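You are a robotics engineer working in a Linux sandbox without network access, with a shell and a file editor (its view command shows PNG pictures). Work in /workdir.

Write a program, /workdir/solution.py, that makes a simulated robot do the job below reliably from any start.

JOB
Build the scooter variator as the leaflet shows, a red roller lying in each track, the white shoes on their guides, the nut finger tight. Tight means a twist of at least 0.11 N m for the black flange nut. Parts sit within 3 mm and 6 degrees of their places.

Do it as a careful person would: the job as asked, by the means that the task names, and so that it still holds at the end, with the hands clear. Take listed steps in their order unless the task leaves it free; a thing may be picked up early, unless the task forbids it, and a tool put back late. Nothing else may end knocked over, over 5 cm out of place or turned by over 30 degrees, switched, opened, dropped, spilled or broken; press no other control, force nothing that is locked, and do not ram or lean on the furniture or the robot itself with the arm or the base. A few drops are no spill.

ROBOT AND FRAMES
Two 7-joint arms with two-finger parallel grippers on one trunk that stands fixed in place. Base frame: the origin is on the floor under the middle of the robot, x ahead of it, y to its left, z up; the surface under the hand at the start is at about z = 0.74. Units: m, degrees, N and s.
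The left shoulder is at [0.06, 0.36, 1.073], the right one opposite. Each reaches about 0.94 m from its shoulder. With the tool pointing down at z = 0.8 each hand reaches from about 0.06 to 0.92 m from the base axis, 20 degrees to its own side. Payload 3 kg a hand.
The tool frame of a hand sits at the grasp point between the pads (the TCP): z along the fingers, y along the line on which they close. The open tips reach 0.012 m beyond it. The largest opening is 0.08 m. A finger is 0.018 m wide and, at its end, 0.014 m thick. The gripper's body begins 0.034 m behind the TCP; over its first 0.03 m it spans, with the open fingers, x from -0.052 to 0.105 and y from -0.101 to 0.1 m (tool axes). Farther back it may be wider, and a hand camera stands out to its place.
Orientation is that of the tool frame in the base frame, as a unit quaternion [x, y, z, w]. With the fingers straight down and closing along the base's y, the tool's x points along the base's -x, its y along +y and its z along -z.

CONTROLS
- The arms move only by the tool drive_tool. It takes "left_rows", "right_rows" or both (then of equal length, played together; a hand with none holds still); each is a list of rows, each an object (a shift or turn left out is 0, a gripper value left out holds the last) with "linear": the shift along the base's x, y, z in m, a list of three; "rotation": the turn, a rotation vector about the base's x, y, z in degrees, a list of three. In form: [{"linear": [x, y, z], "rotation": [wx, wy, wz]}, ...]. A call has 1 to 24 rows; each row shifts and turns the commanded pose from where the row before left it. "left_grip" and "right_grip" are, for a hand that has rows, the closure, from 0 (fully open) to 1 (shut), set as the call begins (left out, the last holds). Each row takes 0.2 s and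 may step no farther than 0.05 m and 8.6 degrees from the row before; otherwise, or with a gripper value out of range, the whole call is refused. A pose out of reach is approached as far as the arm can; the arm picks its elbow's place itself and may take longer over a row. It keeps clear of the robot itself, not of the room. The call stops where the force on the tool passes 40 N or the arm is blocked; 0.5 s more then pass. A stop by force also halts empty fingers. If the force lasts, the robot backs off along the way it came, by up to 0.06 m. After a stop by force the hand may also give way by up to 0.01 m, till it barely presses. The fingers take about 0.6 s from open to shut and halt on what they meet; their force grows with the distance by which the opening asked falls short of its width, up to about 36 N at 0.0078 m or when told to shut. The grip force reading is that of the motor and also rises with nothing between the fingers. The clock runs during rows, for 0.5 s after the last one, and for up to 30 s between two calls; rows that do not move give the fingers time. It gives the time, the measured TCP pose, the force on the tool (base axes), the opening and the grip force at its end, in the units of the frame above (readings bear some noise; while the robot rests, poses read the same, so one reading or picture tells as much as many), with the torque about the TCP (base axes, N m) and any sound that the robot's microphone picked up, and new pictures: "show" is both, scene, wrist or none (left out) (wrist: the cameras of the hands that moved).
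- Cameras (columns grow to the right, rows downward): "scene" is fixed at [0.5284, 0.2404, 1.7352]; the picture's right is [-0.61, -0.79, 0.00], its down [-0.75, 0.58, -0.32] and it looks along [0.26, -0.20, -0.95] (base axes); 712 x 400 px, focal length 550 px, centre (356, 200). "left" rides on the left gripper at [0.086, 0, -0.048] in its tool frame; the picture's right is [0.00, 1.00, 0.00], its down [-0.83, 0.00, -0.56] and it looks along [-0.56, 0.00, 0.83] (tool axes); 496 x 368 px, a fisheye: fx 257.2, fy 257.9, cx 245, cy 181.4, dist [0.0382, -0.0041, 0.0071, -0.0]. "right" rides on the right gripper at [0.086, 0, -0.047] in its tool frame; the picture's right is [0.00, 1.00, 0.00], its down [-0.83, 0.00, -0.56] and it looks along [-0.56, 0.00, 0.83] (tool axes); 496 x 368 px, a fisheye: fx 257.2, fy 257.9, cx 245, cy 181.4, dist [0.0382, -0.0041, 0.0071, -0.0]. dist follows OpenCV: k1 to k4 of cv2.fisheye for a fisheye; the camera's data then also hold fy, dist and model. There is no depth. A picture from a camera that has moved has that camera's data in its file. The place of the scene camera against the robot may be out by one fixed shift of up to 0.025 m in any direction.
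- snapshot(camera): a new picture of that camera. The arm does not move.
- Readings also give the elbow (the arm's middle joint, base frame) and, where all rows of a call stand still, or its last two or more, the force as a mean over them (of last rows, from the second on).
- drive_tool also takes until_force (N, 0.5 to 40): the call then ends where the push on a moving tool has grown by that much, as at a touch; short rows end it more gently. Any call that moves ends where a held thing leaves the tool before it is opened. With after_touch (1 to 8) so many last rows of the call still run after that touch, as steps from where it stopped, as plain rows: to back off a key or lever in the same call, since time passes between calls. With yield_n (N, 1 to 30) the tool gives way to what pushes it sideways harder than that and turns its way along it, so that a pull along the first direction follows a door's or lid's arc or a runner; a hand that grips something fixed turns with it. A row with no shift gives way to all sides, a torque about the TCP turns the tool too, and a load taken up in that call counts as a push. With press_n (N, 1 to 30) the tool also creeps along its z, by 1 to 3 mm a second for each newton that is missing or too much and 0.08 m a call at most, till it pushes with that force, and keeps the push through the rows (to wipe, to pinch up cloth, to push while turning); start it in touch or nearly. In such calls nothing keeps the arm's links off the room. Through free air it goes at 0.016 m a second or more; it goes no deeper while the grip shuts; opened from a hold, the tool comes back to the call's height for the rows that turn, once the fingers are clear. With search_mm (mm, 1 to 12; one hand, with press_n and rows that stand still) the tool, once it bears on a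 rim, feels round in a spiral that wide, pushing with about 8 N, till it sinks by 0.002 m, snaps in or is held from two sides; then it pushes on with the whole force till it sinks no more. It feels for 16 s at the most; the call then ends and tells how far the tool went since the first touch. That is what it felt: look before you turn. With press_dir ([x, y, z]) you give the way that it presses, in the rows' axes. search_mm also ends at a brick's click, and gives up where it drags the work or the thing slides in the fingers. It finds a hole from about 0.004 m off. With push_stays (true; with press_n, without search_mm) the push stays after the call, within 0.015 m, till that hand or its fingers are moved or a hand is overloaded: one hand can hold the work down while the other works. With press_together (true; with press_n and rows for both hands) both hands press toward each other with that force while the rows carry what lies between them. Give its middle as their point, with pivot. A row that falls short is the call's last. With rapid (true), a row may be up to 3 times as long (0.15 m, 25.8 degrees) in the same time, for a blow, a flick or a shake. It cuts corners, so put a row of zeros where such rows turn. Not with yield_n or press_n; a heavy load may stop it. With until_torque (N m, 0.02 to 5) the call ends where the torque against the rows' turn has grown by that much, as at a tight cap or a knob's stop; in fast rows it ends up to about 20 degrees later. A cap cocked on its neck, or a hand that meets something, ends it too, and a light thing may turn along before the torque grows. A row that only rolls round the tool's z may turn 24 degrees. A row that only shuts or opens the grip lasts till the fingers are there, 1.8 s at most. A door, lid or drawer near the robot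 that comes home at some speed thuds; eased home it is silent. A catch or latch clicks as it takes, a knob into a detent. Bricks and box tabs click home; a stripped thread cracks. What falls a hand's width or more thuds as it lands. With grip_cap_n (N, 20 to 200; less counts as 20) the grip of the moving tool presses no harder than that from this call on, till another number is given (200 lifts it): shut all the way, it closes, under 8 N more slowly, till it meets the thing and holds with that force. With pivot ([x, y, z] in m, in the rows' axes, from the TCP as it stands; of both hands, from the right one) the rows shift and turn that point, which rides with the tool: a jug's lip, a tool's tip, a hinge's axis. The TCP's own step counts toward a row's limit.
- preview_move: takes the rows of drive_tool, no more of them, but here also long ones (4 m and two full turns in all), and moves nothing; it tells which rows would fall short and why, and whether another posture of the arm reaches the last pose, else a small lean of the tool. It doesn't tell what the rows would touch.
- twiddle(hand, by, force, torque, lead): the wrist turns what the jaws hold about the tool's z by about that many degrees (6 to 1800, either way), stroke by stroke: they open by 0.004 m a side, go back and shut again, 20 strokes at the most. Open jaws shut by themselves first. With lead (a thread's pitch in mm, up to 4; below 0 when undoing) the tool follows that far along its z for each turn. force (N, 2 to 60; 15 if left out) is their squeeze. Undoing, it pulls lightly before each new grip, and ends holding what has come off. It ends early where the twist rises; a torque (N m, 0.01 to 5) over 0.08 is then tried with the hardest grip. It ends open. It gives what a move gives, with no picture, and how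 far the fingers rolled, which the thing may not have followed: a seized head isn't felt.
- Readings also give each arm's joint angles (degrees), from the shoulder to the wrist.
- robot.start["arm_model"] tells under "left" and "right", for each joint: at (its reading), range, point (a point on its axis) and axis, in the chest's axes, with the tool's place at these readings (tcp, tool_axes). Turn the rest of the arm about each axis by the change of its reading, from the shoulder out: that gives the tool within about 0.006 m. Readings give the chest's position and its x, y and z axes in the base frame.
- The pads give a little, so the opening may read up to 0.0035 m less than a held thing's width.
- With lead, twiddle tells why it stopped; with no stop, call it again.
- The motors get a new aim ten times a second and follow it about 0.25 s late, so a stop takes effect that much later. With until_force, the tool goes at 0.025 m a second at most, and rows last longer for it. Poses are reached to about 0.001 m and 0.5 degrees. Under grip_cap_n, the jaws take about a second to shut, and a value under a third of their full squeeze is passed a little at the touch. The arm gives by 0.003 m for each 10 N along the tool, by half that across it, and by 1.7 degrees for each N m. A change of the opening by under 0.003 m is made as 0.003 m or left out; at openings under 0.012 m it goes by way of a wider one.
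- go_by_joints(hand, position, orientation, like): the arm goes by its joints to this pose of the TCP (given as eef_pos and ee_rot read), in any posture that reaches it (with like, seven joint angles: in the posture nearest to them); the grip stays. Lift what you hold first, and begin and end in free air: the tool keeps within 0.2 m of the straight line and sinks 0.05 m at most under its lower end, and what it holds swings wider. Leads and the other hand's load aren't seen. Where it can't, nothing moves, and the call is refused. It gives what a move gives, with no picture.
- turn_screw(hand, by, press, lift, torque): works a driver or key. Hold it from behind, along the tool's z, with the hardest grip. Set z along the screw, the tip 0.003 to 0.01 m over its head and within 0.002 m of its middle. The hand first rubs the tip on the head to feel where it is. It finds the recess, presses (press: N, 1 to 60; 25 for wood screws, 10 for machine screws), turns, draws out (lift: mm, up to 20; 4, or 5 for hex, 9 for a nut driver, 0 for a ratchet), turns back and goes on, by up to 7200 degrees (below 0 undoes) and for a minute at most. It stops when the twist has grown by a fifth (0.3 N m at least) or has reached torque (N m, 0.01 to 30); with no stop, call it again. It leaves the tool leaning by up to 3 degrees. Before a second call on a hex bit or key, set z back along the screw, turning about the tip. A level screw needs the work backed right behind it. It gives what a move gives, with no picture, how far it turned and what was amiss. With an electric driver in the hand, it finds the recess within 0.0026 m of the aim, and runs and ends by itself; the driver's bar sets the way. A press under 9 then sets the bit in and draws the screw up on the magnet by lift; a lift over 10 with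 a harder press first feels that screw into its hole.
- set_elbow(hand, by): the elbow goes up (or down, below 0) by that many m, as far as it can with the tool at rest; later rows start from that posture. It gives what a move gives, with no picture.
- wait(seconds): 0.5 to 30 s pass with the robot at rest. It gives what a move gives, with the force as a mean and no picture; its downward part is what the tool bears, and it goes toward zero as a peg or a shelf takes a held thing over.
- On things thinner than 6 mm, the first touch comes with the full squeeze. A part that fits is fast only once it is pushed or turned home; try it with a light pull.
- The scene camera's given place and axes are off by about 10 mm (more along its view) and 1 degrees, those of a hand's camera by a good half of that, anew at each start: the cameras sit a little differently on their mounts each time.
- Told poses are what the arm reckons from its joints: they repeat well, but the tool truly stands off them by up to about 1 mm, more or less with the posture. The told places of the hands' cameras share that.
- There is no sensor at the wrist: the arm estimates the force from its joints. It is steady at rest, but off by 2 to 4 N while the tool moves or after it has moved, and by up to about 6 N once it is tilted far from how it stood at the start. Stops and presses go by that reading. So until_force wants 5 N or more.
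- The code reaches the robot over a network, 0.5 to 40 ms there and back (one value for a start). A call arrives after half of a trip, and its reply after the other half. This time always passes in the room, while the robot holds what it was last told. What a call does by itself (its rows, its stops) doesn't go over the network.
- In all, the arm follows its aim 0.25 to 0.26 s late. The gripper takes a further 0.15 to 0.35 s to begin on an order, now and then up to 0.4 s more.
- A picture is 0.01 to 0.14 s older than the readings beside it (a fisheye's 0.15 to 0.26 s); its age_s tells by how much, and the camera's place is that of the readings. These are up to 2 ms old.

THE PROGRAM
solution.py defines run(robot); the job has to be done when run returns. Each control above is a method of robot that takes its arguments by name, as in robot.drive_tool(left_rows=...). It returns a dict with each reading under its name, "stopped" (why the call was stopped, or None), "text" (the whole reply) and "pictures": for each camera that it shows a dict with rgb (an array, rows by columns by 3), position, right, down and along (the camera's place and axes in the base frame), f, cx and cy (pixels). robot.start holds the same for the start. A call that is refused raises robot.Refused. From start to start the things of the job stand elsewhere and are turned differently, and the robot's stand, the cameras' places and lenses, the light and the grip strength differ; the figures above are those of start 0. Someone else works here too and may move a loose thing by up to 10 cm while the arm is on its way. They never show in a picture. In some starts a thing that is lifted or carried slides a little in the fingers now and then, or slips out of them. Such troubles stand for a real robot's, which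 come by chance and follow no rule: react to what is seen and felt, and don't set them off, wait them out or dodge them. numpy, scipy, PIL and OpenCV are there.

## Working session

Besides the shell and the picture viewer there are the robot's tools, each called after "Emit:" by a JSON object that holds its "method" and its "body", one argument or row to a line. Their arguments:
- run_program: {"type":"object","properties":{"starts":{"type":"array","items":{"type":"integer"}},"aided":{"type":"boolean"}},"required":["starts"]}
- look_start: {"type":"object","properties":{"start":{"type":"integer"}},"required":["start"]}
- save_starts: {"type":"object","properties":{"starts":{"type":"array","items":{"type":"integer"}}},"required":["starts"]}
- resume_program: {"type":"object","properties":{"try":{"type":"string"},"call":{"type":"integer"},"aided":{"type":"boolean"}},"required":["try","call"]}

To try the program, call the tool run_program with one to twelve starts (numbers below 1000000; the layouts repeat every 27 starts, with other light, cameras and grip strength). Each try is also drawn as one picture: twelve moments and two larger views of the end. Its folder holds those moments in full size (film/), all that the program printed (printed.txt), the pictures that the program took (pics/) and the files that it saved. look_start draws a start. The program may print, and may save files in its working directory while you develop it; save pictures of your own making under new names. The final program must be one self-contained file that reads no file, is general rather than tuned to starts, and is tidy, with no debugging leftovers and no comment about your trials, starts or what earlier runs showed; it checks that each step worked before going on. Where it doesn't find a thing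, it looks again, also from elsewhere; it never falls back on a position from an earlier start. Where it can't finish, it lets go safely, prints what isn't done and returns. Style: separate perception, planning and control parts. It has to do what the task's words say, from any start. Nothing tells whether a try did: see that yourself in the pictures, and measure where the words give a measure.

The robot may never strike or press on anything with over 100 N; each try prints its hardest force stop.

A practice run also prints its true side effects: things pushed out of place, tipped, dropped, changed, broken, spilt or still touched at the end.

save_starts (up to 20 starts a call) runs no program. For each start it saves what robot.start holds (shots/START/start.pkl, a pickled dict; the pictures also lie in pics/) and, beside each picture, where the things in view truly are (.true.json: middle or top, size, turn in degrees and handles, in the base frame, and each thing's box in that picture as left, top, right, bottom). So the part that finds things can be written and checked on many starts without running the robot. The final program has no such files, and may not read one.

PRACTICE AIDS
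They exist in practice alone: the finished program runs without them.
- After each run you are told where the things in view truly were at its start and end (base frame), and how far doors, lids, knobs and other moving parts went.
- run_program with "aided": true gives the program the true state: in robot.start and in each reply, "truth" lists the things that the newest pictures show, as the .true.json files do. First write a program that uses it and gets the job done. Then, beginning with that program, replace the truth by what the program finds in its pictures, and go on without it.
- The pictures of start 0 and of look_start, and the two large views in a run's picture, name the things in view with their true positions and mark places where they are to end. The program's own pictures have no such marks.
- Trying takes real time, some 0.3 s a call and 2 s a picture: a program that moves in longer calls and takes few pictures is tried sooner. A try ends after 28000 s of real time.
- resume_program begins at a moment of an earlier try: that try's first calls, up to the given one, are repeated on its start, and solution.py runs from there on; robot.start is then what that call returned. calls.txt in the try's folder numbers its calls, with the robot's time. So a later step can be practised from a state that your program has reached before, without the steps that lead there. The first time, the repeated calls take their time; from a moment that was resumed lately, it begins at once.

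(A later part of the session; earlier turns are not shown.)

```bash
cd /workdir; ls; wc -l src/*.py; cat build.py; cat src/a_geometry.py src/b_models.py
```

```text
__pycache__
build.py
cfg.txt
crop.py
dev.py
devlib.py
edge.py
fitfix.py
fitparts.py
geo.py
lg.py
mont.py
pics
runs
shots
show.py
solution.py
src
start0
t1.py
t10.py
t11.py
t12.py
t2.py
t3.py
t4.py
t5.py
t6.py
t7.py
t8.py
t9.py
tmp
  157 src/a_geometry.py
  185 src/b_models.py
  273 src/c_vision.py
  259 src/d_parts.py
  271 src/e_plan.py
  110 src/f_control.py
  225 src/g_task.py
   73 src/z_debug.py
 1553 total
import glob,sys
s=''.join(open(f).read() for f in sorted(glob.glob('/workdir/src/[a-g]_*.py')))
if len(sys.argv)>1:
    open('/workdir/cfg.txt','w').write(sys.argv[1]); s+=open('/workdir/src/z_debug.py').read()
compile(s,'solution.py','exec'); open('/workdir/solution.py','w').write(s); print(len(s.splitlines()),'lines')
"""Builds the scooter variator: sleeve, six rollers, ramp plate, three guide shoes, flange nut.

The right hand brings far parts within reach of the left hand, which does the assembly.
Lengths are in mm, angles in degrees, forces in N; a pose is a 4 x 4 matrix.
"""
import copy
import functools
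import itertools

import cv2
import numpy as np
from numpy.lib.stride_tricks import sliding_window_view
from scipy.spatial.transform import Rotation

# ======================================================================================
# Geometry
# ======================================================================================

UP = np.array([0.0, 0.0, 1.0])


def pose(position=(0, 0, 0), rotation=None):
    result = np.eye(4)
    result[:3, 3] = position
    if rotation is not None:
        result[:3, :3] = rotation
    return result


def turn(vector):
    """Rotation matrix of a rotation vector."""
    return cv2.Rodrigues(np.radians(np.asarray(vector, float)))[0]


def turn_vector(rotation):
    return Rotation.from_matrix(rotation[:3, :3]).as_rotvec(degrees=True)


def spin(yaw):
    return turn([0, 0, yaw])


def heading(yaw):
    return spin(yaw)[:, 0]


def bearing(vector):
    return np.degrees(np.arctan2(vector[1], vector[0]))


def wrap(angle, period=360):
    return (angle + period / 2) % period - period / 2


def angle_between(a, b):
    return np.degrees(np.arctan2(np.linalg.norm(np.cross(a, b)), np.dot(a, b)))


def turn_onto(a, b):
    """The shortest rotation that takes direction a to direction b."""
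    axis = np.cross(a, b)
    return turn(axis / (np.linalg.norm(axis) + 1e-12) * angle_between(a, b))


def invert(frame):
    return pose(-frame[:3, 3] @ frame[:3, :3], frame[:3, :3].T)


def apply(frame, points):
    return np.asarray(points, float) @ frame[:3, :3].T + frame[:3, 3]


def shifted(frame, offset):
    return pose(frame[:3, 3] + offset, frame[:3, :3])


def nudged(frame, step):
    """The frame shifted by step[:3] and turned about its own origin by step[3:], in outer axes."""
    return pose(frame[:3, 3] + step[:3], turn(step[3:6]) @ frame[:3, :3])


def gap(a, b):
    """Level distance between two points."""
    return float(np.hypot(a[0] - b[0], a[1] - b[1]))


class Shape:
    """A rigid body: points along its edges, and the boxes and tubes that hide what lies behind."""

    def __init__(self):
        self.points = np.zeros((0, 3))
        self.tangents = np.zeros((0, 3))
        self.boxes, self.tubes, self.outlines = [], [], []

    def add(self, points, tangents):
        self.points = np.vstack([self.points, points])
        self.tangents = np.vstack([self.tangents, tangents])

    def line(self, start, end, count, yaw=0):
        start, end = spin(yaw) @ start, spin(yaw) @ end
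        along = (np.arange(count)[:, None] + 1) / (count + 1)
        self.add(start + (end - start) * along, np.tile((end - start) / np.linalg.norm(end - start), (count, 1)))

    def loop(self, corners, z, count):
        for a, b in zip(corners, corners[1:] + corners[:1]):
            self.line((*a, z), (*b, z), count)

    def arc(self, radius, z, count, first=0, last=360):
        a = np.radians(first + (last - first) * (np.arange(count) + 0.5) / count)
        self.add(np.c_[radius * np.cos(a), radius * np.sin(a), np.full(count, z)],
                 np.c_[-np.sin(a), np.cos(a), np.zeros(count)])

    def box(self, a, b, yaw=0):
        self.boxes.append((np.minimum(a, b), np.maximum(a, b), spin(yaw)))

    def tube(self, inner, outer, bottom, top, outline=0):
        self.tubes.append((inner, outer, bottom, top))
        if outline:
            self.outlines.append((outer, np.linspace(bottom, top, outline + 2)[1:-1]))

    def edges(self, eye):
        """Edge points and their tangents, with the outlines of round sides as seen from eye."""
        points, tangents = [self.points], [self.tangents]
        for radius, heights in self.outlines:
            spread = np.degrees(np.arccos(min(1.0, radius / (gap(eye, (0, 0)) + 1e-9))))
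            for side in (-1, 1):
                points.append(radius * heading(bearing(eye) + side * spread) + heights[:, None] * UP)
                tangents.append(np.tile(UP, (len(heights), 1)))
        return np.vstack(points), np.vstack(tangents)

    def solids(self):
        """The corner points of each box and tube."""
        for low, high, axes in self.boxes:
            yield np.array(list(itertools.product(*zip(low, high)))) @ axes.T
        for _, outer, bottom, top in self.tubes:
            yield np.array([outer * heading(yaw) + z * UP for yaw in range(0, 360, 15) for z in (bottom, top)])

    def hides(self, points, eye, skin=0.25):
        rays = eye - points + 1e-7
        rays /= np.linalg.norm(rays, axis=1, keepdims=True)
        hidden = np.zeros(len(points), bool)
        for low, high, axes in self.boxes:
            origin, ray = points @ axes, rays @ axes + 1e-12
            a, b = (low - origin) / ray, (high - origin) / ray
            hidden |= np.maximum(a, b).min(1) - np.maximum(np.minimum(a, b).max(1), 0) > skin
        level = (rays[:, :2] ** 2).sum(1)
        closest = -(points[:, :2] * rays[:, :2]).sum(1) / level
        for inner, outer, bottom, top in self.tubes:
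            a, b = (bottom - points[:, 2]) / rays[:, 2], (top - points[:, 2]) / rays[:, 2]
            enter, leave = np.maximum(np.minimum(a, b), 0), np.maximum(a, b)
            inside = []
            for radius in (outer - 0.02, inner):
                half = np.sqrt(np.maximum(closest ** 2 - ((points[:, :2] ** 2).sum(1) - radius ** 2) / level, 0))
                inside.append(np.maximum(np.minimum(closest + half, leave) - np.maximum(closest - half, enter), 0))
            hidden |= inside[0] - inside[1] > skin
        return hidden


# ======================================================================================
# Models of the fixture, the parts and the fingers
# ======================================================================================

TRACKS = (30, 90, 150, 210, 270, 330)
GUIDES = (0, 120, 240)
BASE_HALF, BASE_TOP = 69.9, 10.0
RIM_TOP, GUIDE_TOP, SHAFT_TOP = 48.9, 65.8, 82.0
FINGER_TIP = 12.0


def base_shape():
    shape = Shape()
    corners = [(BASE_HALF * a, BASE_HALF * b) for a, b in ((1, 1), (-1, 1), (-1, -1), (1, -1))]
    shape.loop(corners, BASE_TOP, 16)
    shape.loop(corners, 0.5, 16)
    shape.box((-BASE_HALF, -BASE_HALF, 0), (BASE_HALF, BASE_HALF, BASE_TOP))
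    shape.tube(47.55, 51.45, 20, RIM_TOP)
    shape.tube(0, 52, 15, 25)
    shape.arc(51.45, RIM_TOP, 70)
    shape.arc(47.55, RIM_TOP, 70)
    shape.tube(0, 7.5, 20, SHAFT_TOP - 3)
    return shape


def pulley_shape():
    shape = Shape()
    shape.tube(47.55, 51.45, 20, RIM_TOP)
    shape.arc(51.45, RIM_TOP, 70)
    shape.arc(47.55, RIM_TOP, 70)
    shape.tube(12.9, 16.9, 20, 45.1)
    shape.arc(16.9, 45.1, 30)
    shape.arc(12.9, 45.1, 30)
    shape.tube(0, 7.5, 43, 62, outline=4)
    shape.tube(0, 5.9, 62, SHAFT_TOP, outline=6)
    shape.arc(5.7, SHAFT_TOP, 12)
    for yaw, side in itertools.product(TRACKS, (-1, 1)):
        for y in (8.8, 10.6):
            shape.line((18, side * y, 41.7), (46, side * y, 41.7), 5, yaw)
        shape.box((15, side * 8.8, 20), (46, side * 10.6, 41.7), yaw)
    for yaw in GUIDES:
        shape.box((40, -2, 20), (51, 2, GUIDE_TOP), yaw)
        for y in (-2, 2):
            shape.line((40, y, GUIDE_TOP), (51, y, GUIDE_TOP), 4, yaw)
            for x in (40, 51):
                shape.line((x, y, RIM_TOP), (x, y, GUIDE_TOP), 5, yaw)
    return shape


def fixture_shape(base_yaw):
    """Pulley and base as one, in the pulley's frame."""
    shape = pulley_shape()
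    for yaw, z in itertools.product(base_yaw + np.arange(0, 360, 90), (0.5, BASE_TOP)):
        shape.line((BASE_HALF, -BASE_HALF, z), (BASE_HALF, BASE_HALF, z), 16, yaw)
    shape.box((-BASE_HALF, -BASE_HALF, 0), (BASE_HALF, BASE_HALF, BASE_TOP), base_yaw)
    for yaw in base_yaw + np.arange(0, 360, 90):
        shape.box((50, 50, 0), (66, 66, BASE_TOP + 7), yaw)
    shape.tube(0, 52, 15, 25)
    return shape


def sleeve_shape():
    shape = Shape()
    shape.tube(7.9, 11.9, 0.4, 41.6, outline=6)
    for z in (0.4, 41.6):
        shape.arc(11.9, z, 28)
        shape.arc(7.9, z, 24)
    return shape


def roller_shape():
    shape = Shape()
    shape.tube(0, 8.95, -6.85, 6.85, outline=7)
    for z in (-6.85, 6.85):
        shape.arc(8.95, z, 24)
        shape.arc(5.5, z, 8)
    return shape


def plate_shape():
    shape = Shape()
    for yaw in GUIDES:
        for z in (0, 3):
            shape.arc(46, z, 22, yaw + 9, yaw + 111)
            shape.line((34.1, -6.3, z), (34.1, 6.3, z), 5, yaw)
            for y in (-6.3, 6.3):
                shape.line((34.1, y, z), (45.5, y, z), 5, yaw)
        for y in (-1, 1):
            shape.box((30, 6.3 * y, 0), (44, 14 * y, 3), yaw)
        for k in range(7):
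            shape.box((20, -6.3, 0), (45.5, 6.3, 3), yaw + 18 + 14 * k)
    shape.tube(7.8, 34.1, 0, 3)
    shape.tube(7.8, 11.9, 3, 15, outline=4)
    shape.arc(11.9, 15, 20)
    shape.arc(7.8, 15, 20)
    shape.arc(11.9, 3, 20)
    return shape


def shoe_shape():
    shape = Shape()
    shape.loop([(8, 9), (-8, 9), (-8, -9), (8, -9), (8, -2.4), (-0.6, -2.4), (-0.6, 2.4), (8, 2.4)], 17.8, 5)
    for y in (-1, 1):
        shape.box((-8, 2.4 * y, 6.7), (8, 9 * y, 17.8))
        shape.box((-5.5, 2.4 * y, 0), (8, 5.7 * y, 6.7))
        shape.line((8, 2.4 * y, 0), (8, 2.4 * y, 17.8), 6)
        shape.line((-8, 9 * y, 6.7), (8, 9 * y, 6.7), 5)
        shape.line((-5.5, 5.7 * y, 0), (8, 5.7 * y, 0), 3)
        for x in (-8, 8):
            shape.line((x, 9 * y, 6.7), (x, 9 * y, 17.8), 4)
        for x in (-5.5, 8):
            shape.line((x, 5.7 * y, 0), (x, 5.7 * y, 6.7), 2)
    shape.line((-8, -9, 6.7), (-8, 9, 6.7), 5)
    shape.line((-5.5, -5.7, 0), (-5.5, 5.7, 0), 3)
    shape.box((-8, -9, 6.7), (-0.6, 9, 17.8))
    shape.box((-5.5, -5.7, 0), (-0.6, 5.7, 6.7))
    return shape


def nut_shape():
    """The corners of the hexagon lie on the x axis, so that two flats face along y."""
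    shape = Shape()
    corners = [tuple(9.76 * heading(yaw)[:2]) for yaw in range(0, 360, 60)]
    shape.loop(corners, 12.9, 5)
    shape.loop(corners, 1.8, 3)
    for corner in corners:
        shape.line((*corner, 1.8), (*corner, 12.9), 3)
    for yaw in (0, 60, 120):
        shape.box((-4.88, -8.45, 1), (4.88, 8.45, 12.9), yaw)
    shape.tube(0, 11.9, 0, 1.8)
    shape.arc(6.2, 12.9, 20)
    shape.arc(11.9, 1.8, 20)
    shape.arc(11.9, 0, 24)
    shape.arc(6.2, 0, 16)
    return shape


def pad_shape(opening):
    """The edges of both finger pads that the hand's own camera sees, in the tool frame."""
    shape = Shape()
    front, back, half = 10.2, -5.35, 8.5
    for side in (-1, 1):
        def corner(x, y, z):
            return x, side * (opening / 2 + y), z
        shape.line(corner(half, 1, front), corner(half, 9.4, front), 7)
        shape.line(corner(half, 9.4, front), corner(half, 9.5, back), 10)
        shape.line(corner(half, 8, back), corner(-half, 8, back), 6)
        shape.line(corner(-half, 1, back), corner(-half, 9, back), 6)
        shape.line(corner(half, 14.35, front), corner(half, 14.45, back), 6)
    return shape


def finger_shape(opening):
    """Boxes that enclose both fingers, in the tool frame."""
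    shape = Shape()
    for side in (-1, 1):
        for x, inner, outer, back, front in ((9.5, -0.4, 16, -6, 12.8), (10.5, 7, 24, -16, -5), (12, 12, 31, -45, -14)):
            shape.box((-x, side * (opening / 2 + inner), back), (x, side * (opening / 2 + outer), front))
    return shape


class Kind:
    """A kind of part.

    tint is its colour class, middle and radius its bounding sphere's middle and its largest
    level radius, period its symmetry about its own z (0: round). rests lists how it can lie on
    a level top, the usual way first: (turn vector, height of its origin, symmetry of the heading)."""

    def __init__(self, name, count, shape, tint, middle, radius, period, rests):
        self.name, self.count, self.shape, self.tint = name, count, shape, tint
        self.middle, self.radius, self.period = np.array([0, 0, middle], float), radius, period
        self.rests = [(pose((0, 0, height), turn(vector)), symmetry) for vector, height, symmetry in rests]


BASE, PULLEY = base_shape(), pulley_shape()
SLEEVE = Kind("sleeve", 1, sleeve_shape(), "grey", 21, 12, 0, [((0, 0, 0), 0, 0), ((0, 90, 0), 12, 180)])
ROLLER = Kind("roller", 6, roller_shape(), "red", 0, 11.5, 0, [((90, 0, 0), 9, 180), ((0, 0, 0), 7, 0)])
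PLATE = Kind("ramp plate", 1, plate_shape(), "gold", 3, 46, 120, [((0, 0, 0), 0, 120)])
SHOE = Kind("shoe", 3, shoe_shape(), "grey", 10, 12, 360,
            [((0, 0, 0), 0, 360), ((180, 0, 0), 17.8, 360), ((0, 90, 0), 8, 360), ((0, -90, 0), 8, 360),
             ((90, 0, 0), 9, 360), ((-90, 0, 0), 9, 360)])
NUT = Kind("nut", 1, nut_shape(), "grey", 6, 12, 60, [((0, 0, 0), 0, 60), ((180, 0, 0), 12.9, 60)])
KINDS = (SLEEVE, ROLLER, PLATE, SHOE, NUT)
RACK_TOP = 8.0
```

```bash
cd /workdir; cat src/c_vision.py
```

```text
# ======================================================================================
# Perception: cameras and the fitting of shapes to pictures
# ======================================================================================

FIXED = 0.01


class Picture:
    """One picture with its lens. 'told' is the camera pose that the robot reports."""

    def __init__(self, data):
        self.rgb = np.ascontiguousarray(data["rgb"])
        self.image = cv2.GaussianBlur(self.rgb.astype(np.float32), (0, 0), 0.6)
        self.focal = np.array([data["f"], data.get("fy", data["f"])], float)
        self.centre = np.array([data["cx"], data["cy"]], float)
        self.dist = np.array(data["dist"], float) if data.get("model") == "fisheye" else None
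        axes = np.array([data["right"], data["down"], data["along"]], float).T
        self.told = pose(np.array(data["position"]) * 1000, Rotation.from_matrix(axes).as_matrix())
        self._field = None

    def _stretch(self, angle):
        return 1 + sum(k * angle ** (2 * i + 2) for i, k in enumerate(self.dist))

    def project(self, points):
        """Pixels of points given in the camera frame."""
        if self.dist is None:
            scale = 1 / np.maximum(points[..., 2], 1e-6)
        else:
            radius = np.hypot(points[..., 0], points[..., 1]) + 1e-9
            angle = np.arctan2(radius, points[..., 2])
            scale = angle * self._stretch(np.minimum(angle, 1.4)) / radius
        return points[..., :2] * scale[..., None] * self.focal + self.centre

    def rays(self, pixels):
        """Directions, in the camera frame, of pixels."""
        flat = (np.asarray(pixels, float) - self.centre) / self.focal
        radius = np.linalg.norm(flat, axis=-1, keepdims=True) + 1e-9
        angle = np.arctan(radius)
        if self.dist is not None:
            for _ in range(8):
                angle = radius / self._stretch(angle)
        return np.concatenate([flat / radius * np.sin(angle), np.cos(angle)], -1)

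    def inside(self, pixels, margin=5):
        return np.all((pixels > margin) & (pixels < np.array(self.rgb.shape[1::-1]) - 1 - margin), -1)

    def from_above(self, camera, centre, half, step):
        """The picture laid onto the level plane through centre, and each cell's place."""
        ticks = np.arange(-half, half + step, step)
        places = np.stack([*np.meshgrid(centre[0] + ticks, centre[1] + ticks, indexing="ij"),
                           np.full((len(ticks),) * 2, centre[2])], -1)
        pixels = self.project(apply(invert(camera), places)).astype(np.float32)
        return cv2.remap(self.image, pixels[..., 0], pixels[..., 1], cv2.INTER_LINEAR), places

    def edge_field(self):
        """Per pixel, the edge direction as a doubled angle; length 1 on a clear edge, 0 off it."""
        if self._field is None:
            image = cv2.GaussianBlur(np.sqrt(self.image + 6) * 20, (0, 0), 0.6)
            gx, gy = (cv2.Sobel(image, cv2.CV_32F, *order, scale=1 / 8) for order in ((1, 0), (0, 1)))
            xx, yy, xy = (cv2.GaussianBlur(a.mean(-1), (0, 0), 0.6) for a in (gx * gx, gy * gy, gx * gy))
            floor = 4 + 2 * np.median(xx + yy)
            self._field = np.stack([xx - yy, 2 * xy], -1) / (xx + yy + floor)[..., None]
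        return self._field

    def nearest_edges(self, pixels, normals, reach):
        """Offset along each normal to the likeliest edge within reach, and how far to trust it."""
        steps = np.arange(-reach - 1.5, reach + 1.51, 0.5)
        across = normals[:, ::-1] * [-1, 1]
        profile = 0
        for side in (-1, 0, 1):
            grid = ((pixels + side * across)[:, None] + steps[:, None] * normals[:, None]).astype(np.float32)
            profile += cv2.remap(self.image, grid[..., 0], grid[..., 1], cv2.INTER_CUBIC,
                                 borderMode=cv2.BORDER_REPLICATE) / 3
        slope = np.sqrt(((profile[:, 2:] - profile[:, :-2]) ** 2).mean(-1))
        before, here, after, steps = slope[:, :-2], slope[:, 1:-1], slope[:, 2:], steps[2:-2]
        merit = ((here >= before) & (here > after)) * np.sqrt(here) * np.exp(-0.5 * (steps / (0.6 * reach)) ** 2)
        best = np.arange(len(pixels)), merit.argmax(1)
        bend = np.minimum(before[best] - 2 * here[best] + after[best], -1e-6)
        trust = (merit[best] > 0) * np.clip((here[best] - 2) / 6, 0, 1)
        return (trust > 0) * (steps[best[1]] + 0.25 * (before[best] - after[best]) / bend), trust


class Shot(Picture):
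    """A hand camera's picture, with the hand's pose and opening, the camera's place on the hand
    and the colour in which it shows the bench."""

    def __init__(self, data, hand, opening, mount=None, wood=None):
        super().__init__(data)
        self.hand, self.opening, self.wood = hand, opening, wood
        self.mount = invert(hand) @ self.told if mount is None else mount
        self.blockers = [(finger_shape(opening), hand)]
        self._red = None

    @property
    def camera(self):
        return self.hand @ self.mount

    def for_kind(self, kind):
        """The shot as it shows this kind of part best: for a red one, blind to grey and to wood."""
        if kind.tint != "red":
            return self
        if self._red is None:
            self._red = copy.copy(self)
            self._red.image = np.clip(self.image @ np.float32([[1.6] * 3, [-3.0] * 3, [1.4] * 3]) + 70, 0, 400)
            self._red._field = None
        return self._red

    def pixels(self, points):
        return self.project(apply(invert(self.camera), points))

    def on_plane(self, pixels, origin, normal=UP):
        eye, rays = self.camera[:3, 3], self.rays(pixels) @ self.camera[:3, :3].T
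        return eye + rays * (((origin - eye) @ normal) / (rays @ normal))[..., None]

    def sees(self, points, own=None):
        """Which of these points lie in the picture with nothing known, but their own shape, in front of them."""
        clear = self.inside(self.pixels(points))
        for shape, frame in self.blockers:
            if shape is not own:
                back = invert(frame)
                clear &= ~shape.hides(apply(back, points), apply(back, self.camera[:3, 3]))
        return clear

    def trace(self, shape, local):
        """The visible edge points of a shape posed in the camera frame, their pixels and normals."""
        eye = invert(local)[:3, 3]
        points, tangents = shape.edges(eye)
        keep = ~shape.hides(points, eye)
        if shape.boxes or shape.tubes:
            keep &= self.sees(apply(self.camera @ local, points), shape)
        points, tangents = points[keep], tangents[keep]
        pixels = self.project(apply(local, points))
        along = self.project(apply(local, points + tangents)) - pixels
        return points, pixels, along[:, ::-1] * [-1, 1] / (np.linalg.norm(along, axis=1, keepdims=True) + 1e-9)

    def match(self, shape, frame, span=0):
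        """How well the shape's edges agree with the picture (0 to 1), at the best shift within
        span pixels, and that shift; None if too little of the shape is in view."""
        _, pixels, normals = self.trace(shape, invert(self.camera) @ frame)
        if len(pixels) < 0.2 * len(shape.points):
            return None, np.zeros(2)
        field = cv2.copyMakeBorder(self.edge_field(), span, span, span, span, cv2.BORDER_CONSTANT)
        columns, rows = np.rint(np.clip(pixels, 0, np.array(self.rgb.shape[1::-1]) - 1)).astype(int).T
        windows = sliding_window_view(field, (2 * span + 1, 2 * span + 1), axis=(0, 1))[rows, columns]
        doubled = np.c_[normals[:, 0] ** 2 - normals[:, 1] ** 2, 2 * normals[:, 0] * normals[:, 1]]
        scores = np.tensordot(doubled.astype(np.float32), windows, 2) / len(pixels)
        row, column = np.unravel_index(scores.argmax(), scores.shape)
        return float(scores.max()), np.array([column - span, row - span], float)


def align(sights, sigma, reaches, start=None):
    """Least-squares fit of shapes to the edges in pictures.

    sights holds (shot, shape, place), where place(x) is the shape's pose in the camera frame.
    x is drawn toward 0 by its prior spread sigma; reaches are the search widths, in pixels."""
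    sigma = np.asarray(sigma, float)
    u = np.zeros(len(sigma)) if start is None else start / sigma
    for reach in reaches:
        slopes, misses, trusts = [np.zeros((0, len(u)))], [np.zeros(0)], [np.zeros(0)]
        for shot, shape, place in sights:
            points, pixels, normals = shot.trace(shape, place(u * sigma))
            if len(points) == 0:
                continue
            offsets, trust = shot.nearest_edges(pixels, normals, reach)
            moved = [shot.project(apply(place((u + step) * sigma), points)) for step in 1e-3 * np.eye(len(u))]
            slopes.append(((np.array(moved) - pixels) * normals).sum(-1).T * 1e3)
            misses.append(offsets)
            trusts.append(trust)
        slope, miss, trust = np.vstack(slopes), np.concatenate(misses), np.concatenate(trusts)
        step = np.zeros(len(u))
        for k in range(12):
            weight = trust / (1 + ((slope @ step - miss) / max(0.6, 0.5 * reach * 0.8 ** k)) ** 2) ** 2
            step = np.linalg.solve(slope.T @ (slope * weight[:, None]) + np.eye(len(u)), slope.T @ (weight * miss) - u)
        u = u + step
    return u * sigma


def refine(shots, shape, frame, axes, sigma, reaches=(3, 2, 1.5)):
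    """The pose of a shape fitted to the shots; sigma is its freedom along and about the given axes."""
    local = invert(axes) @ frame
    sights = [(shot, shape, lambda x, view=invert(shot.camera) @ axes: view @ nudged(np.eye(4), x) @ local)
              for shot in shots]
    return axes @ nudged(np.eye(4), align(sights, sigma, reaches)) @ local


def scan(shot, shape, frames, span, anchor=(0, 0, 0), normal=UP):
    """Each pose slid within its plane to where it suits the shot best: (score, pose), best first."""
    found = []
    for frame in frames:
        score, shift = shot.match(shape, frame, span)
        if score is not None:
            point = apply(frame, anchor)
            found.append((score, shifted(frame, shot.on_plane(shot.pixels(point) + shift, point, normal) - point)))
    return sorted(found, key=lambda item: -item[0])


# ======================================================================================
# Perception: the fixture and the calibration of the hand cameras
# ======================================================================================


def is_blue(image):
    red, green, blue = np.moveaxis(image, -1, 0)
    return (blue > 1.45 * red + 6) & (blue > 1.1 * green)


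def find_base(picture, camera, centre, half):
    """Rough pose of the blue base, found as a square of its size; None if there is none."""
    step = 2.0
    image, places = picture.from_above(camera, centre + BASE_TOP * UP, half, step)
    count, labels, stats, _ = cv2.connectedComponentsWithStats(
        cv2.morphologyEx(is_blue(image).astype(np.uint8), cv2.MORPH_CLOSE, np.ones((3, 3))))
    for label in sorted(range(1, count), key=lambda k: -stats[k, cv2.CC_STAT_AREA])[:4]:
        middle, sides, yaw = cv2.minAreaRect(places[labels == label][:, :2].astype(np.float32))
        if max(abs(side - 2 * BASE_HALF) for side in sides) < 22:
            return pose((*middle, centre[2]), spin(wrap(yaw, 90)))
    return None


def mount_from_pads(shots):
    """The camera's place on the hand, as far as the fingers in its pictures tell it."""
    pads = [pad_shape(shot.opening) for shot in shots]
    nominal, best = shots[0].mount, (-1.0, None)
    for depth in np.arange(-12, 12.1, 2):
        guess = nominal @ pose((0, 0, depth))
        tip = apply(invert(guess), (8, 0, 4))
        shifts, scores = [], []
        for shot, shape in zip(shots, pads):
            score, shift = shot.match(shape, shot.camera @ invert(guess), 40)
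            scores.append(score)
            shifts.append(shift)
        if np.mean(scores) > best[0]:
            seen = shots[0].rays(shots[0].project(tip) + np.median(shifts, 0)) * np.linalg.norm(tip)
            best = np.mean(scores), guess @ pose(tip - seen)
    sights = [(shot, shape, lambda x: invert(nudged(best[1], x))) for shot, shape in zip(shots, pads)]
    return nudged(best[1], align(sights, [4, 4, 4, 0.5, 0.5, 0.5], (4, 3, 2, 1.5)))


def calibrate(shots, fixture):
    """From shots of the bare fixture: the camera's place on the hand, the poses of the base and
    of the pulley, and how well they fit.

    Each shot may stand a little off the pose that the arm reports for it."""
    mount = mount_from_pads(shots)
    for shot in shots:
        shot.mount = mount
    seen = [found[0][1] for found in (scan(shot, BASE, [fixture], 25, (0, 0, 25)) for shot in shots) if found]
    fixture = pose(np.median([frame[:3, 3] for frame in seen], 0), fixture[:3, :3])
    sigma = [3, 3, 3, 1, 1, 1] + [4, 4, 3, 0.15, 0.15, 3] + [0.25, 0.25, 0.25, 0.06, 0.06, 0.06] * len(shots)

    def fit(frames, reaches, start=None):
        sights = [(shot, pad_shape(shot.opening), lambda x: invert(nudged(mount, x))) for shot in shots]
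        for (k, shot), (shape, frame) in itertools.product(enumerate(shots), frames):
            sights.append((shot, shape, lambda x, k=k, hand=shot.hand, frame=frame:
                           invert(nudged(hand, x[12 + 6 * k:]) @ nudged(mount, x)) @ nudged(fixture, x[6:]) @ frame))
        return align(sights, sigma, reaches, start)

    x = fit([(BASE, np.eye(4))], (7, 5, 3, 2))
    for shot in shots:
        shot.mount = nudged(mount, x)
    turns = [pose(rotation=spin(yaw)) for yaw in range(-60, 60, 2)]
    on_base = max(turns, key=lambda t: sum(shot.match(PULLEY, nudged(fixture, x[6:]) @ t, 1)[0] or 0 for shot in shots))
    pulley = nudged(fixture, x[6:]) @ on_base
    pulley = refine(shots, PULLEY, pulley, pulley, [FIXED] * 5 + [2])
    on_base = pose(rotation=spin(bearing((invert(nudged(fixture, x[6:])) @ pulley)[:3, 0])))
    x = fit([(BASE, np.eye(4)), (PULLEY, on_base)], (2, 1.5), x)
    mount, base = nudged(mount, x), nudged(fixture, x[6:])
    for shot in shots:
        shot.mount = mount
    score = np.mean([shot.match(PULLEY, base @ on_base, 2)[0] or 0 for shot in shots])
    return mount, base, base @ on_base, score
```

```bash
cd /workdir; cat src/d_parts.py
```

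```text
# ======================================================================================
# Perception: loose parts and the bench
# ======================================================================================

FAIR_MATCH, CLEAR_MATCH = 0.42, 0.62


def chroma(image):
    """Logarithms of red and of blue over green, which hardly change with the light."""
    logs = np.log(cv2.GaussianBlur(image, (0, 0), 0.8) + 8)
    return logs[..., [0, 2]] - logs[..., [1]]


def wood_chroma(shots, fixture):
    """The bench's colour as this camera shows it, taken from a ring round the fixture."""
    ring = apply(fixture, [radius * heading(yaw) for radius in (105, 115, 125) for yaw in range(0, 360, 4)])
    samples = []
    for shot in shots:
        columns, rows = np.rint(shot.pixels(ring[shot.sees(ring)])).astype(int).T
        samples.append(chroma(shot.image)[rows, columns])
    samples = np.vstack(samples)
    return np.median(samples[samples[:, 0] - samples[:, 1] > 0.25], 0)


@functools.lru_cache(maxsize=4)
def tints(shot):
    """Masks of the colour classes in a shot."""
    red, blue = np.moveaxis(chroma(shot.image) - shot.wood, -1, 0)
    return {"red": red > 0.3, "gold": (red < -0.07) & (blue < 0.03), "grey": (blue > 0.16) & (red < 0.02) & (red > -0.5),
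            "wood": (np.abs(red + 0.3 * blue) < 0.06) & (np.abs(blue) < 0.15)}


def silhouette(shot, points, grow=0):
    """Mask of the convex outline of these points."""
    mask = np.zeros(shot.rgb.shape[:2], np.uint8)
    hull = cv2.convexHull(np.rint(np.clip(shot.pixels(points), -2000, 2000)).astype(np.int32))
    cv2.fillConvexPoly(mask, hull, 1)
    if grow:
        cv2.polylines(mask, [hull], True, 1, 2 * grow)
    return mask > 0


@functools.lru_cache(maxsize=4)
def covered(shot):
    """Mask of the fingers and whatever else is known to stand in the way."""
    mask = np.zeros(shot.rgb.shape[:2], bool)
    for shape, frame in shot.blockers:
        for points in shape.solids():
            if shot.inside(shot.pixels(apply(frame, points)), -40).any():
                mask |= silhouette(shot, apply(frame, points), 2)
    return mask


class Part:
    """A part at rest: its pose, which of its kind's rests that is, and how well it was seen."""

    def __init__(self, kind, frame, rest=0, score=1.0):
        self.kind, self.pose, self.rest, self.score = kind, frame, rest, score

    @property
    def middle(self):
        return apply(self.pose, self.kind.middle)

    @property
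    def points(self):
        return apply(self.pose, self.kind.shape.points)


def colour_fits(shot, kind, frame):
    """Whether the picture has the part's colour where it would show."""
    masks, whole = tints(shot), silhouette(shot, apply(frame, kind.shape.points))
    inner = whole & ~covered(shot)
    if inner.sum() < max(20, 0.5 * whole.sum()):
        return False
    if kind is SHOE:
        around = silhouette(shot, apply(frame, kind.shape.points), 12) & masks["wood"] & ~inner
        light = shot.image[..., 2]
        if around.any() and np.percentile(light[inner], 70) < 1.25 * np.median(light[around]):
            return False
    if kind is PLATE:
        return np.mean(~masks["wood"][inner]) > 0.6
    return np.mean(masks[kind.tint][inner]) > (0.08 if kind is SLEEVE else 0.3)


def settle(shots, part):
    """The part refitted to the shots, as it lies: free to slide and turn on its level."""
    shots, shape = [shot.for_kind(part.kind) for shot in shots], part.kind.shape
    freedom = [4, 4, 0.2, FIXED, FIXED, 6 if part.kind.rests[part.rest][1] else FIXED]
    frame = refine(shots, shape, part.pose, pose(part.middle), freedom)
    return Part(part.kind, frame, part.rest, np.mean([shot.match(shape, frame)[0] or 0.0 for shot in shots]))


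def anchor(part):
    """The point of a part at which its colour shows. A standing sleeve mirrors the bench but for its top."""
    return part.middle + (21 * UP if part.kind is SLEEVE and part.rest == 0 else 0)


def guesses(shot, kind, rest, pixel, level):
    """Poses in which a part of this kind, lying this way, would show at the pixel."""
    frame, symmetry = kind.rests[rest]
    for yaw in np.arange(0, symmetry or 1, min(12, 200 / kind.radius)):
        turned = pose((0, 0, level), spin(yaw)) @ frame
        point = anchor(Part(kind, turned, rest))
        yield shifted(turned, shot.on_plane(pixel, point) - point)


def identify(shots, pixel, kinds, level):
    """The part that best explains the last shot round a pixel, and agrees with the others; or None.
    A part counts as tipped over only where that fits clearly better than its usual rest."""
    shot, best, bar = shots[-1], None, FAIR_MATCH
    scale = shot.focal[0] / np.linalg.norm(shot.on_plane(pixel, level * UP) - shot.camera[:3, 3])
    for tipped in (False, True):
        for kind in kinds:
            span = int(scale * (20 if kind is PLATE or kind is SLEEVE and tipped else 11)) + 2
            rests = range(1, len(kind.rests)) if tipped else (0,)
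            for rest, top in itertools.product(rests, (0, RACK_TOP) if kind is ROLLER else (0,)):
                tried = scan(shot.for_kind(kind), kind.shape, guesses(shot, kind, rest, pixel, level + top), span, kind.middle)
                for _, frame in (item for item in tried[:3] if item[0] > 0.25):
                    part = settle(shots, Part(kind, frame, rest))
                    if part.score > bar and colour_fits(shot, kind, part.pose):
                        best, bar = part, part.score
        bar = max(CLEAR_MATCH, bar + 0.1 / scale)
    return best


def in_hand(shot, kind, expected):
    """The pose of a held part in the tool frame, and how well it fits. One picture hardly tells
    depth, so the part is taken to sit as expected unless it is clearly seen to have slid."""
    shot = shot.for_kind(kind)
    axes, start = shot.hand @ pose((0, 0, 7)), shot.hand @ expected

    def score(frame, span=0):
        return shot.match(kind.shape, frame, span)[0] or 0.0

    def slid(x, z, swivel):
        return axes @ pose((x, 0, z), turn((0, swivel, 0))) @ invert(axes) @ start

    best = refine([shot], kind.shape, start, axes, [0.8, 0.25, 0.1, 0.3, 0.5, 0.7])
    moved = np.linalg.norm(apply(best, kind.middle) - apply(start, kind.middle))
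    if moved > 1.5 or score(best) < 0.55:
        swivels = (0,) if kind is ROLLER else range(-24, 25, 6)
        tried = [(score(slid(x, z, swivel), 1) - 0.012 * abs(x) - 0.002 * abs(swivel), x, z, swivel)
                 for x in (-4, -2, 0, 2, 4) for z in np.arange(-4, 10.1, 1.0) for swivel in swivels]
        fits = [refine([shot], kind.shape, slid(*slide), axes, [0.5, 0.25, 2, 0.4, 3, 0.7])
                for _, *slide in sorted(tried, reverse=True)[:3]]
        best = max(fits + [best], key=lambda frame: score(frame) + 0.03 * (frame is best and moved < 1.5))
    return invert(shot.hand) @ best, score(best)


class Bench:
    """What is known of the bench: the fixture, the bare wood, and the loose parts on it."""

    STEP, HALF, LEAN = 4.0, 560.0, 1.9

    def __init__(self, fixture):
        self.fixture, self.level = fixture, fixture[2, 3]
        self.parts = []
        ticks = np.arange(-self.HALF, self.HALF + self.STEP, self.STEP)
        self.cells = fixture[:3, 3] + np.stack([*np.meshgrid(ticks, ticks, indexing="ij"), np.zeros((len(ticks),) * 2)], -1)
        self.seen = np.zeros(self.cells.shape[:2], bool)
        self.wood = np.zeros(self.cells.shape[:2], bool)

    def cell(self, points):
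        index = np.rint((np.asarray(points)[..., :2] - self.cells[0, 0, :2]) / self.STEP).astype(int)
        return tuple(np.moveaxis(np.clip(index, 0, len(self.cells) - 1), -1, 0))

    def of_kind(self, kind):
        return [part for part in self.parts if part.kind is kind]

    def observe(self, shot):
        """Takes in a shot: maps the wood, forgets the parts that are gone and looks for new ones."""
        masks, hidden = tints(shot), covered(shot).copy()
        self._map(shot, masks["wood"], hidden)
        for part in sorted(self.parts, key=lambda part: np.linalg.norm(part.middle - shot.camera[:3, 3])):
            outline = silhouette(shot, part.points)
            in_view = shot.inside(shot.pixels(part.points)).all() and (outline & hidden).sum() < 0.1 * outline.sum()
            if in_view and self._sharpness(shot, part.middle) > 0.6 and not colour_fits(shot, part.kind, part.pose):
                self.parts.remove(part)
            else:
                hidden |= silhouette(shot, part.points, 3)
        for tint in ("gold", "red", "grey"):
            self._search(shot, masks[tint] & ~hidden, [kind for kind in KINDS if kind.tint == tint])

    @staticmethod
    def _sharpness(shot, point):
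        """Pixels to the mm at a point."""
        return shot.focal[0] / np.linalg.norm(point - shot.camera[:3, 3])

    def _map(self, shot, wood, hidden):
        pixels = shot.pixels(self.cells)
        rays = self.cells - shot.camera[:3, 3]
        fresh = shot.inside(pixels, 3) & (-rays[..., 2] > 0.4 * np.linalg.norm(rays, axis=-1))
        columns, rows = np.rint(pixels[fresh]).astype(int).T
        bare = np.zeros_like(fresh)
        bare[fresh] = (wood & ~hidden)[rows, columns]
        fresh[fresh] = ~hidden[rows, columns]
        count, labels, stats, _ = cv2.connectedComponentsWithStats(
            cv2.morphologyEx(bare.astype(np.uint8), cv2.MORPH_OPEN, np.ones((3, 3))))
        self.wood |= (labels > 0) & (stats[labels, cv2.CC_STAT_AREA] > (90 / self.STEP) ** 2)
        self.seen |= fresh

    def _search(self, shot, left, kinds):
        while True:
            count, labels, stats, centres = cv2.connectedComponentsWithStats(left.astype(np.uint8))
            label = 1 + np.argmax(stats[1:, cv2.CC_STAT_AREA]) if count > 1 else 0
            if label == 0 or stats[label, cv2.CC_STAT_AREA] < 15:
                return
            place = shot.on_plane(centres[label], (self.level + 10) * UP)
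            sharpness = self._sharpness(shot, place)
            area = stats[label, cv2.CC_STAT_AREA] / sharpness ** 2
            likely = [kind for kind in kinds if 0.3 < area / kind.radius ** 2 < 10]
            part = None
            if likely and sharpness > 0.6 and place[2] < shot.camera[2, 3] and self._on_top(place):
                part = identify([shot], centres[label], likely, self.level)
            taken = silhouette(shot, part.points, 3) if part else False
            left &= ~(taken if np.sum(taken & (labels == label)) >= 15 else labels == label)
            if part:
                self._add(part)

    def _on_top(self, place):
        """Whether there is bare wood on most sides of a place."""
        ring = place + np.array([radius * heading(yaw) for radius in (30, 55) for yaw in range(0, 360, 20)])
        seen, wood = self.seen[self.cell(ring)], self.wood[self.cell(ring)]
        return gap(place, self.fixture[:3, 3]) < self.HALF - 40 and wood.sum() > 0.3 * seen.sum()

    def _add(self, part):
        rivals = [other for other in self.parts
                  if gap(other.middle, part.middle) < 0.6 * (other.kind.radius + part.kind.radius)]
        if all(part.score > other.score for other in rivals):
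            self.parts = [other for other in self.parts if other not in rivals] + [part]

    def under(self, part):
        """The cells that a part hides, or may hide in a slanting view."""
        return np.linalg.norm(self.cells[..., :2] - part.middle[:2], axis=-1) < part.kind.radius + 16

    def heights(self, without=None):
        """Per cell, the height above the bench that the hand has to clear. Whatever stands behind
        the bare wood is taken for a leaflet that leans back."""
        offsets = apply(invert(self.fixture), self.cells)
        radius = np.linalg.norm(offsets[..., :2], axis=-1)
        known = np.select([radius < 16, radius < 55, np.abs(offsets[..., :2]).max(-1) < BASE_HALF + 3],
                          [SHAFT_TOP, GUIDE_TOP + 3, BASE_TOP + 7], 0.0)
        explained = known > 0
        for part in self.parts:
            points = part.points
            reach = np.linalg.norm(points[:, :2] - part.middle[:2], axis=1).max()
            distance = np.linalg.norm(self.cells[..., :2] - part.middle[:2], axis=-1)
            explained |= distance < reach + 16
            if part is not without:
                top = np.where(distance < 16, points[:, 2].max() - self.level, 6 if part.kind is PLATE else 0)
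                top = top if part.kind is PLATE else points[:, 2].max() - self.level
                known = np.maximum(known, top * (distance < reach + 1))
        foreign = cv2.morphologyEx((self.seen & ~self.wood & ~explained).astype(np.uint8), cv2.MORPH_OPEN, np.ones((6, 6)))
        back = np.where(self.wood | explained, self.cells[..., 0], -np.inf).max(0)
        back = np.where(back > self.fixture[0, 3] + BASE_HALF, back, np.inf)
        back = sliding_window_view(np.pad(back, 2, "edge"), 5).min(-1)
        behind = self.cells[..., 0] - back
        return np.maximum(known, np.where(behind > 0, 12 + self.LEAN * behind, 35.0 * foreign))
```

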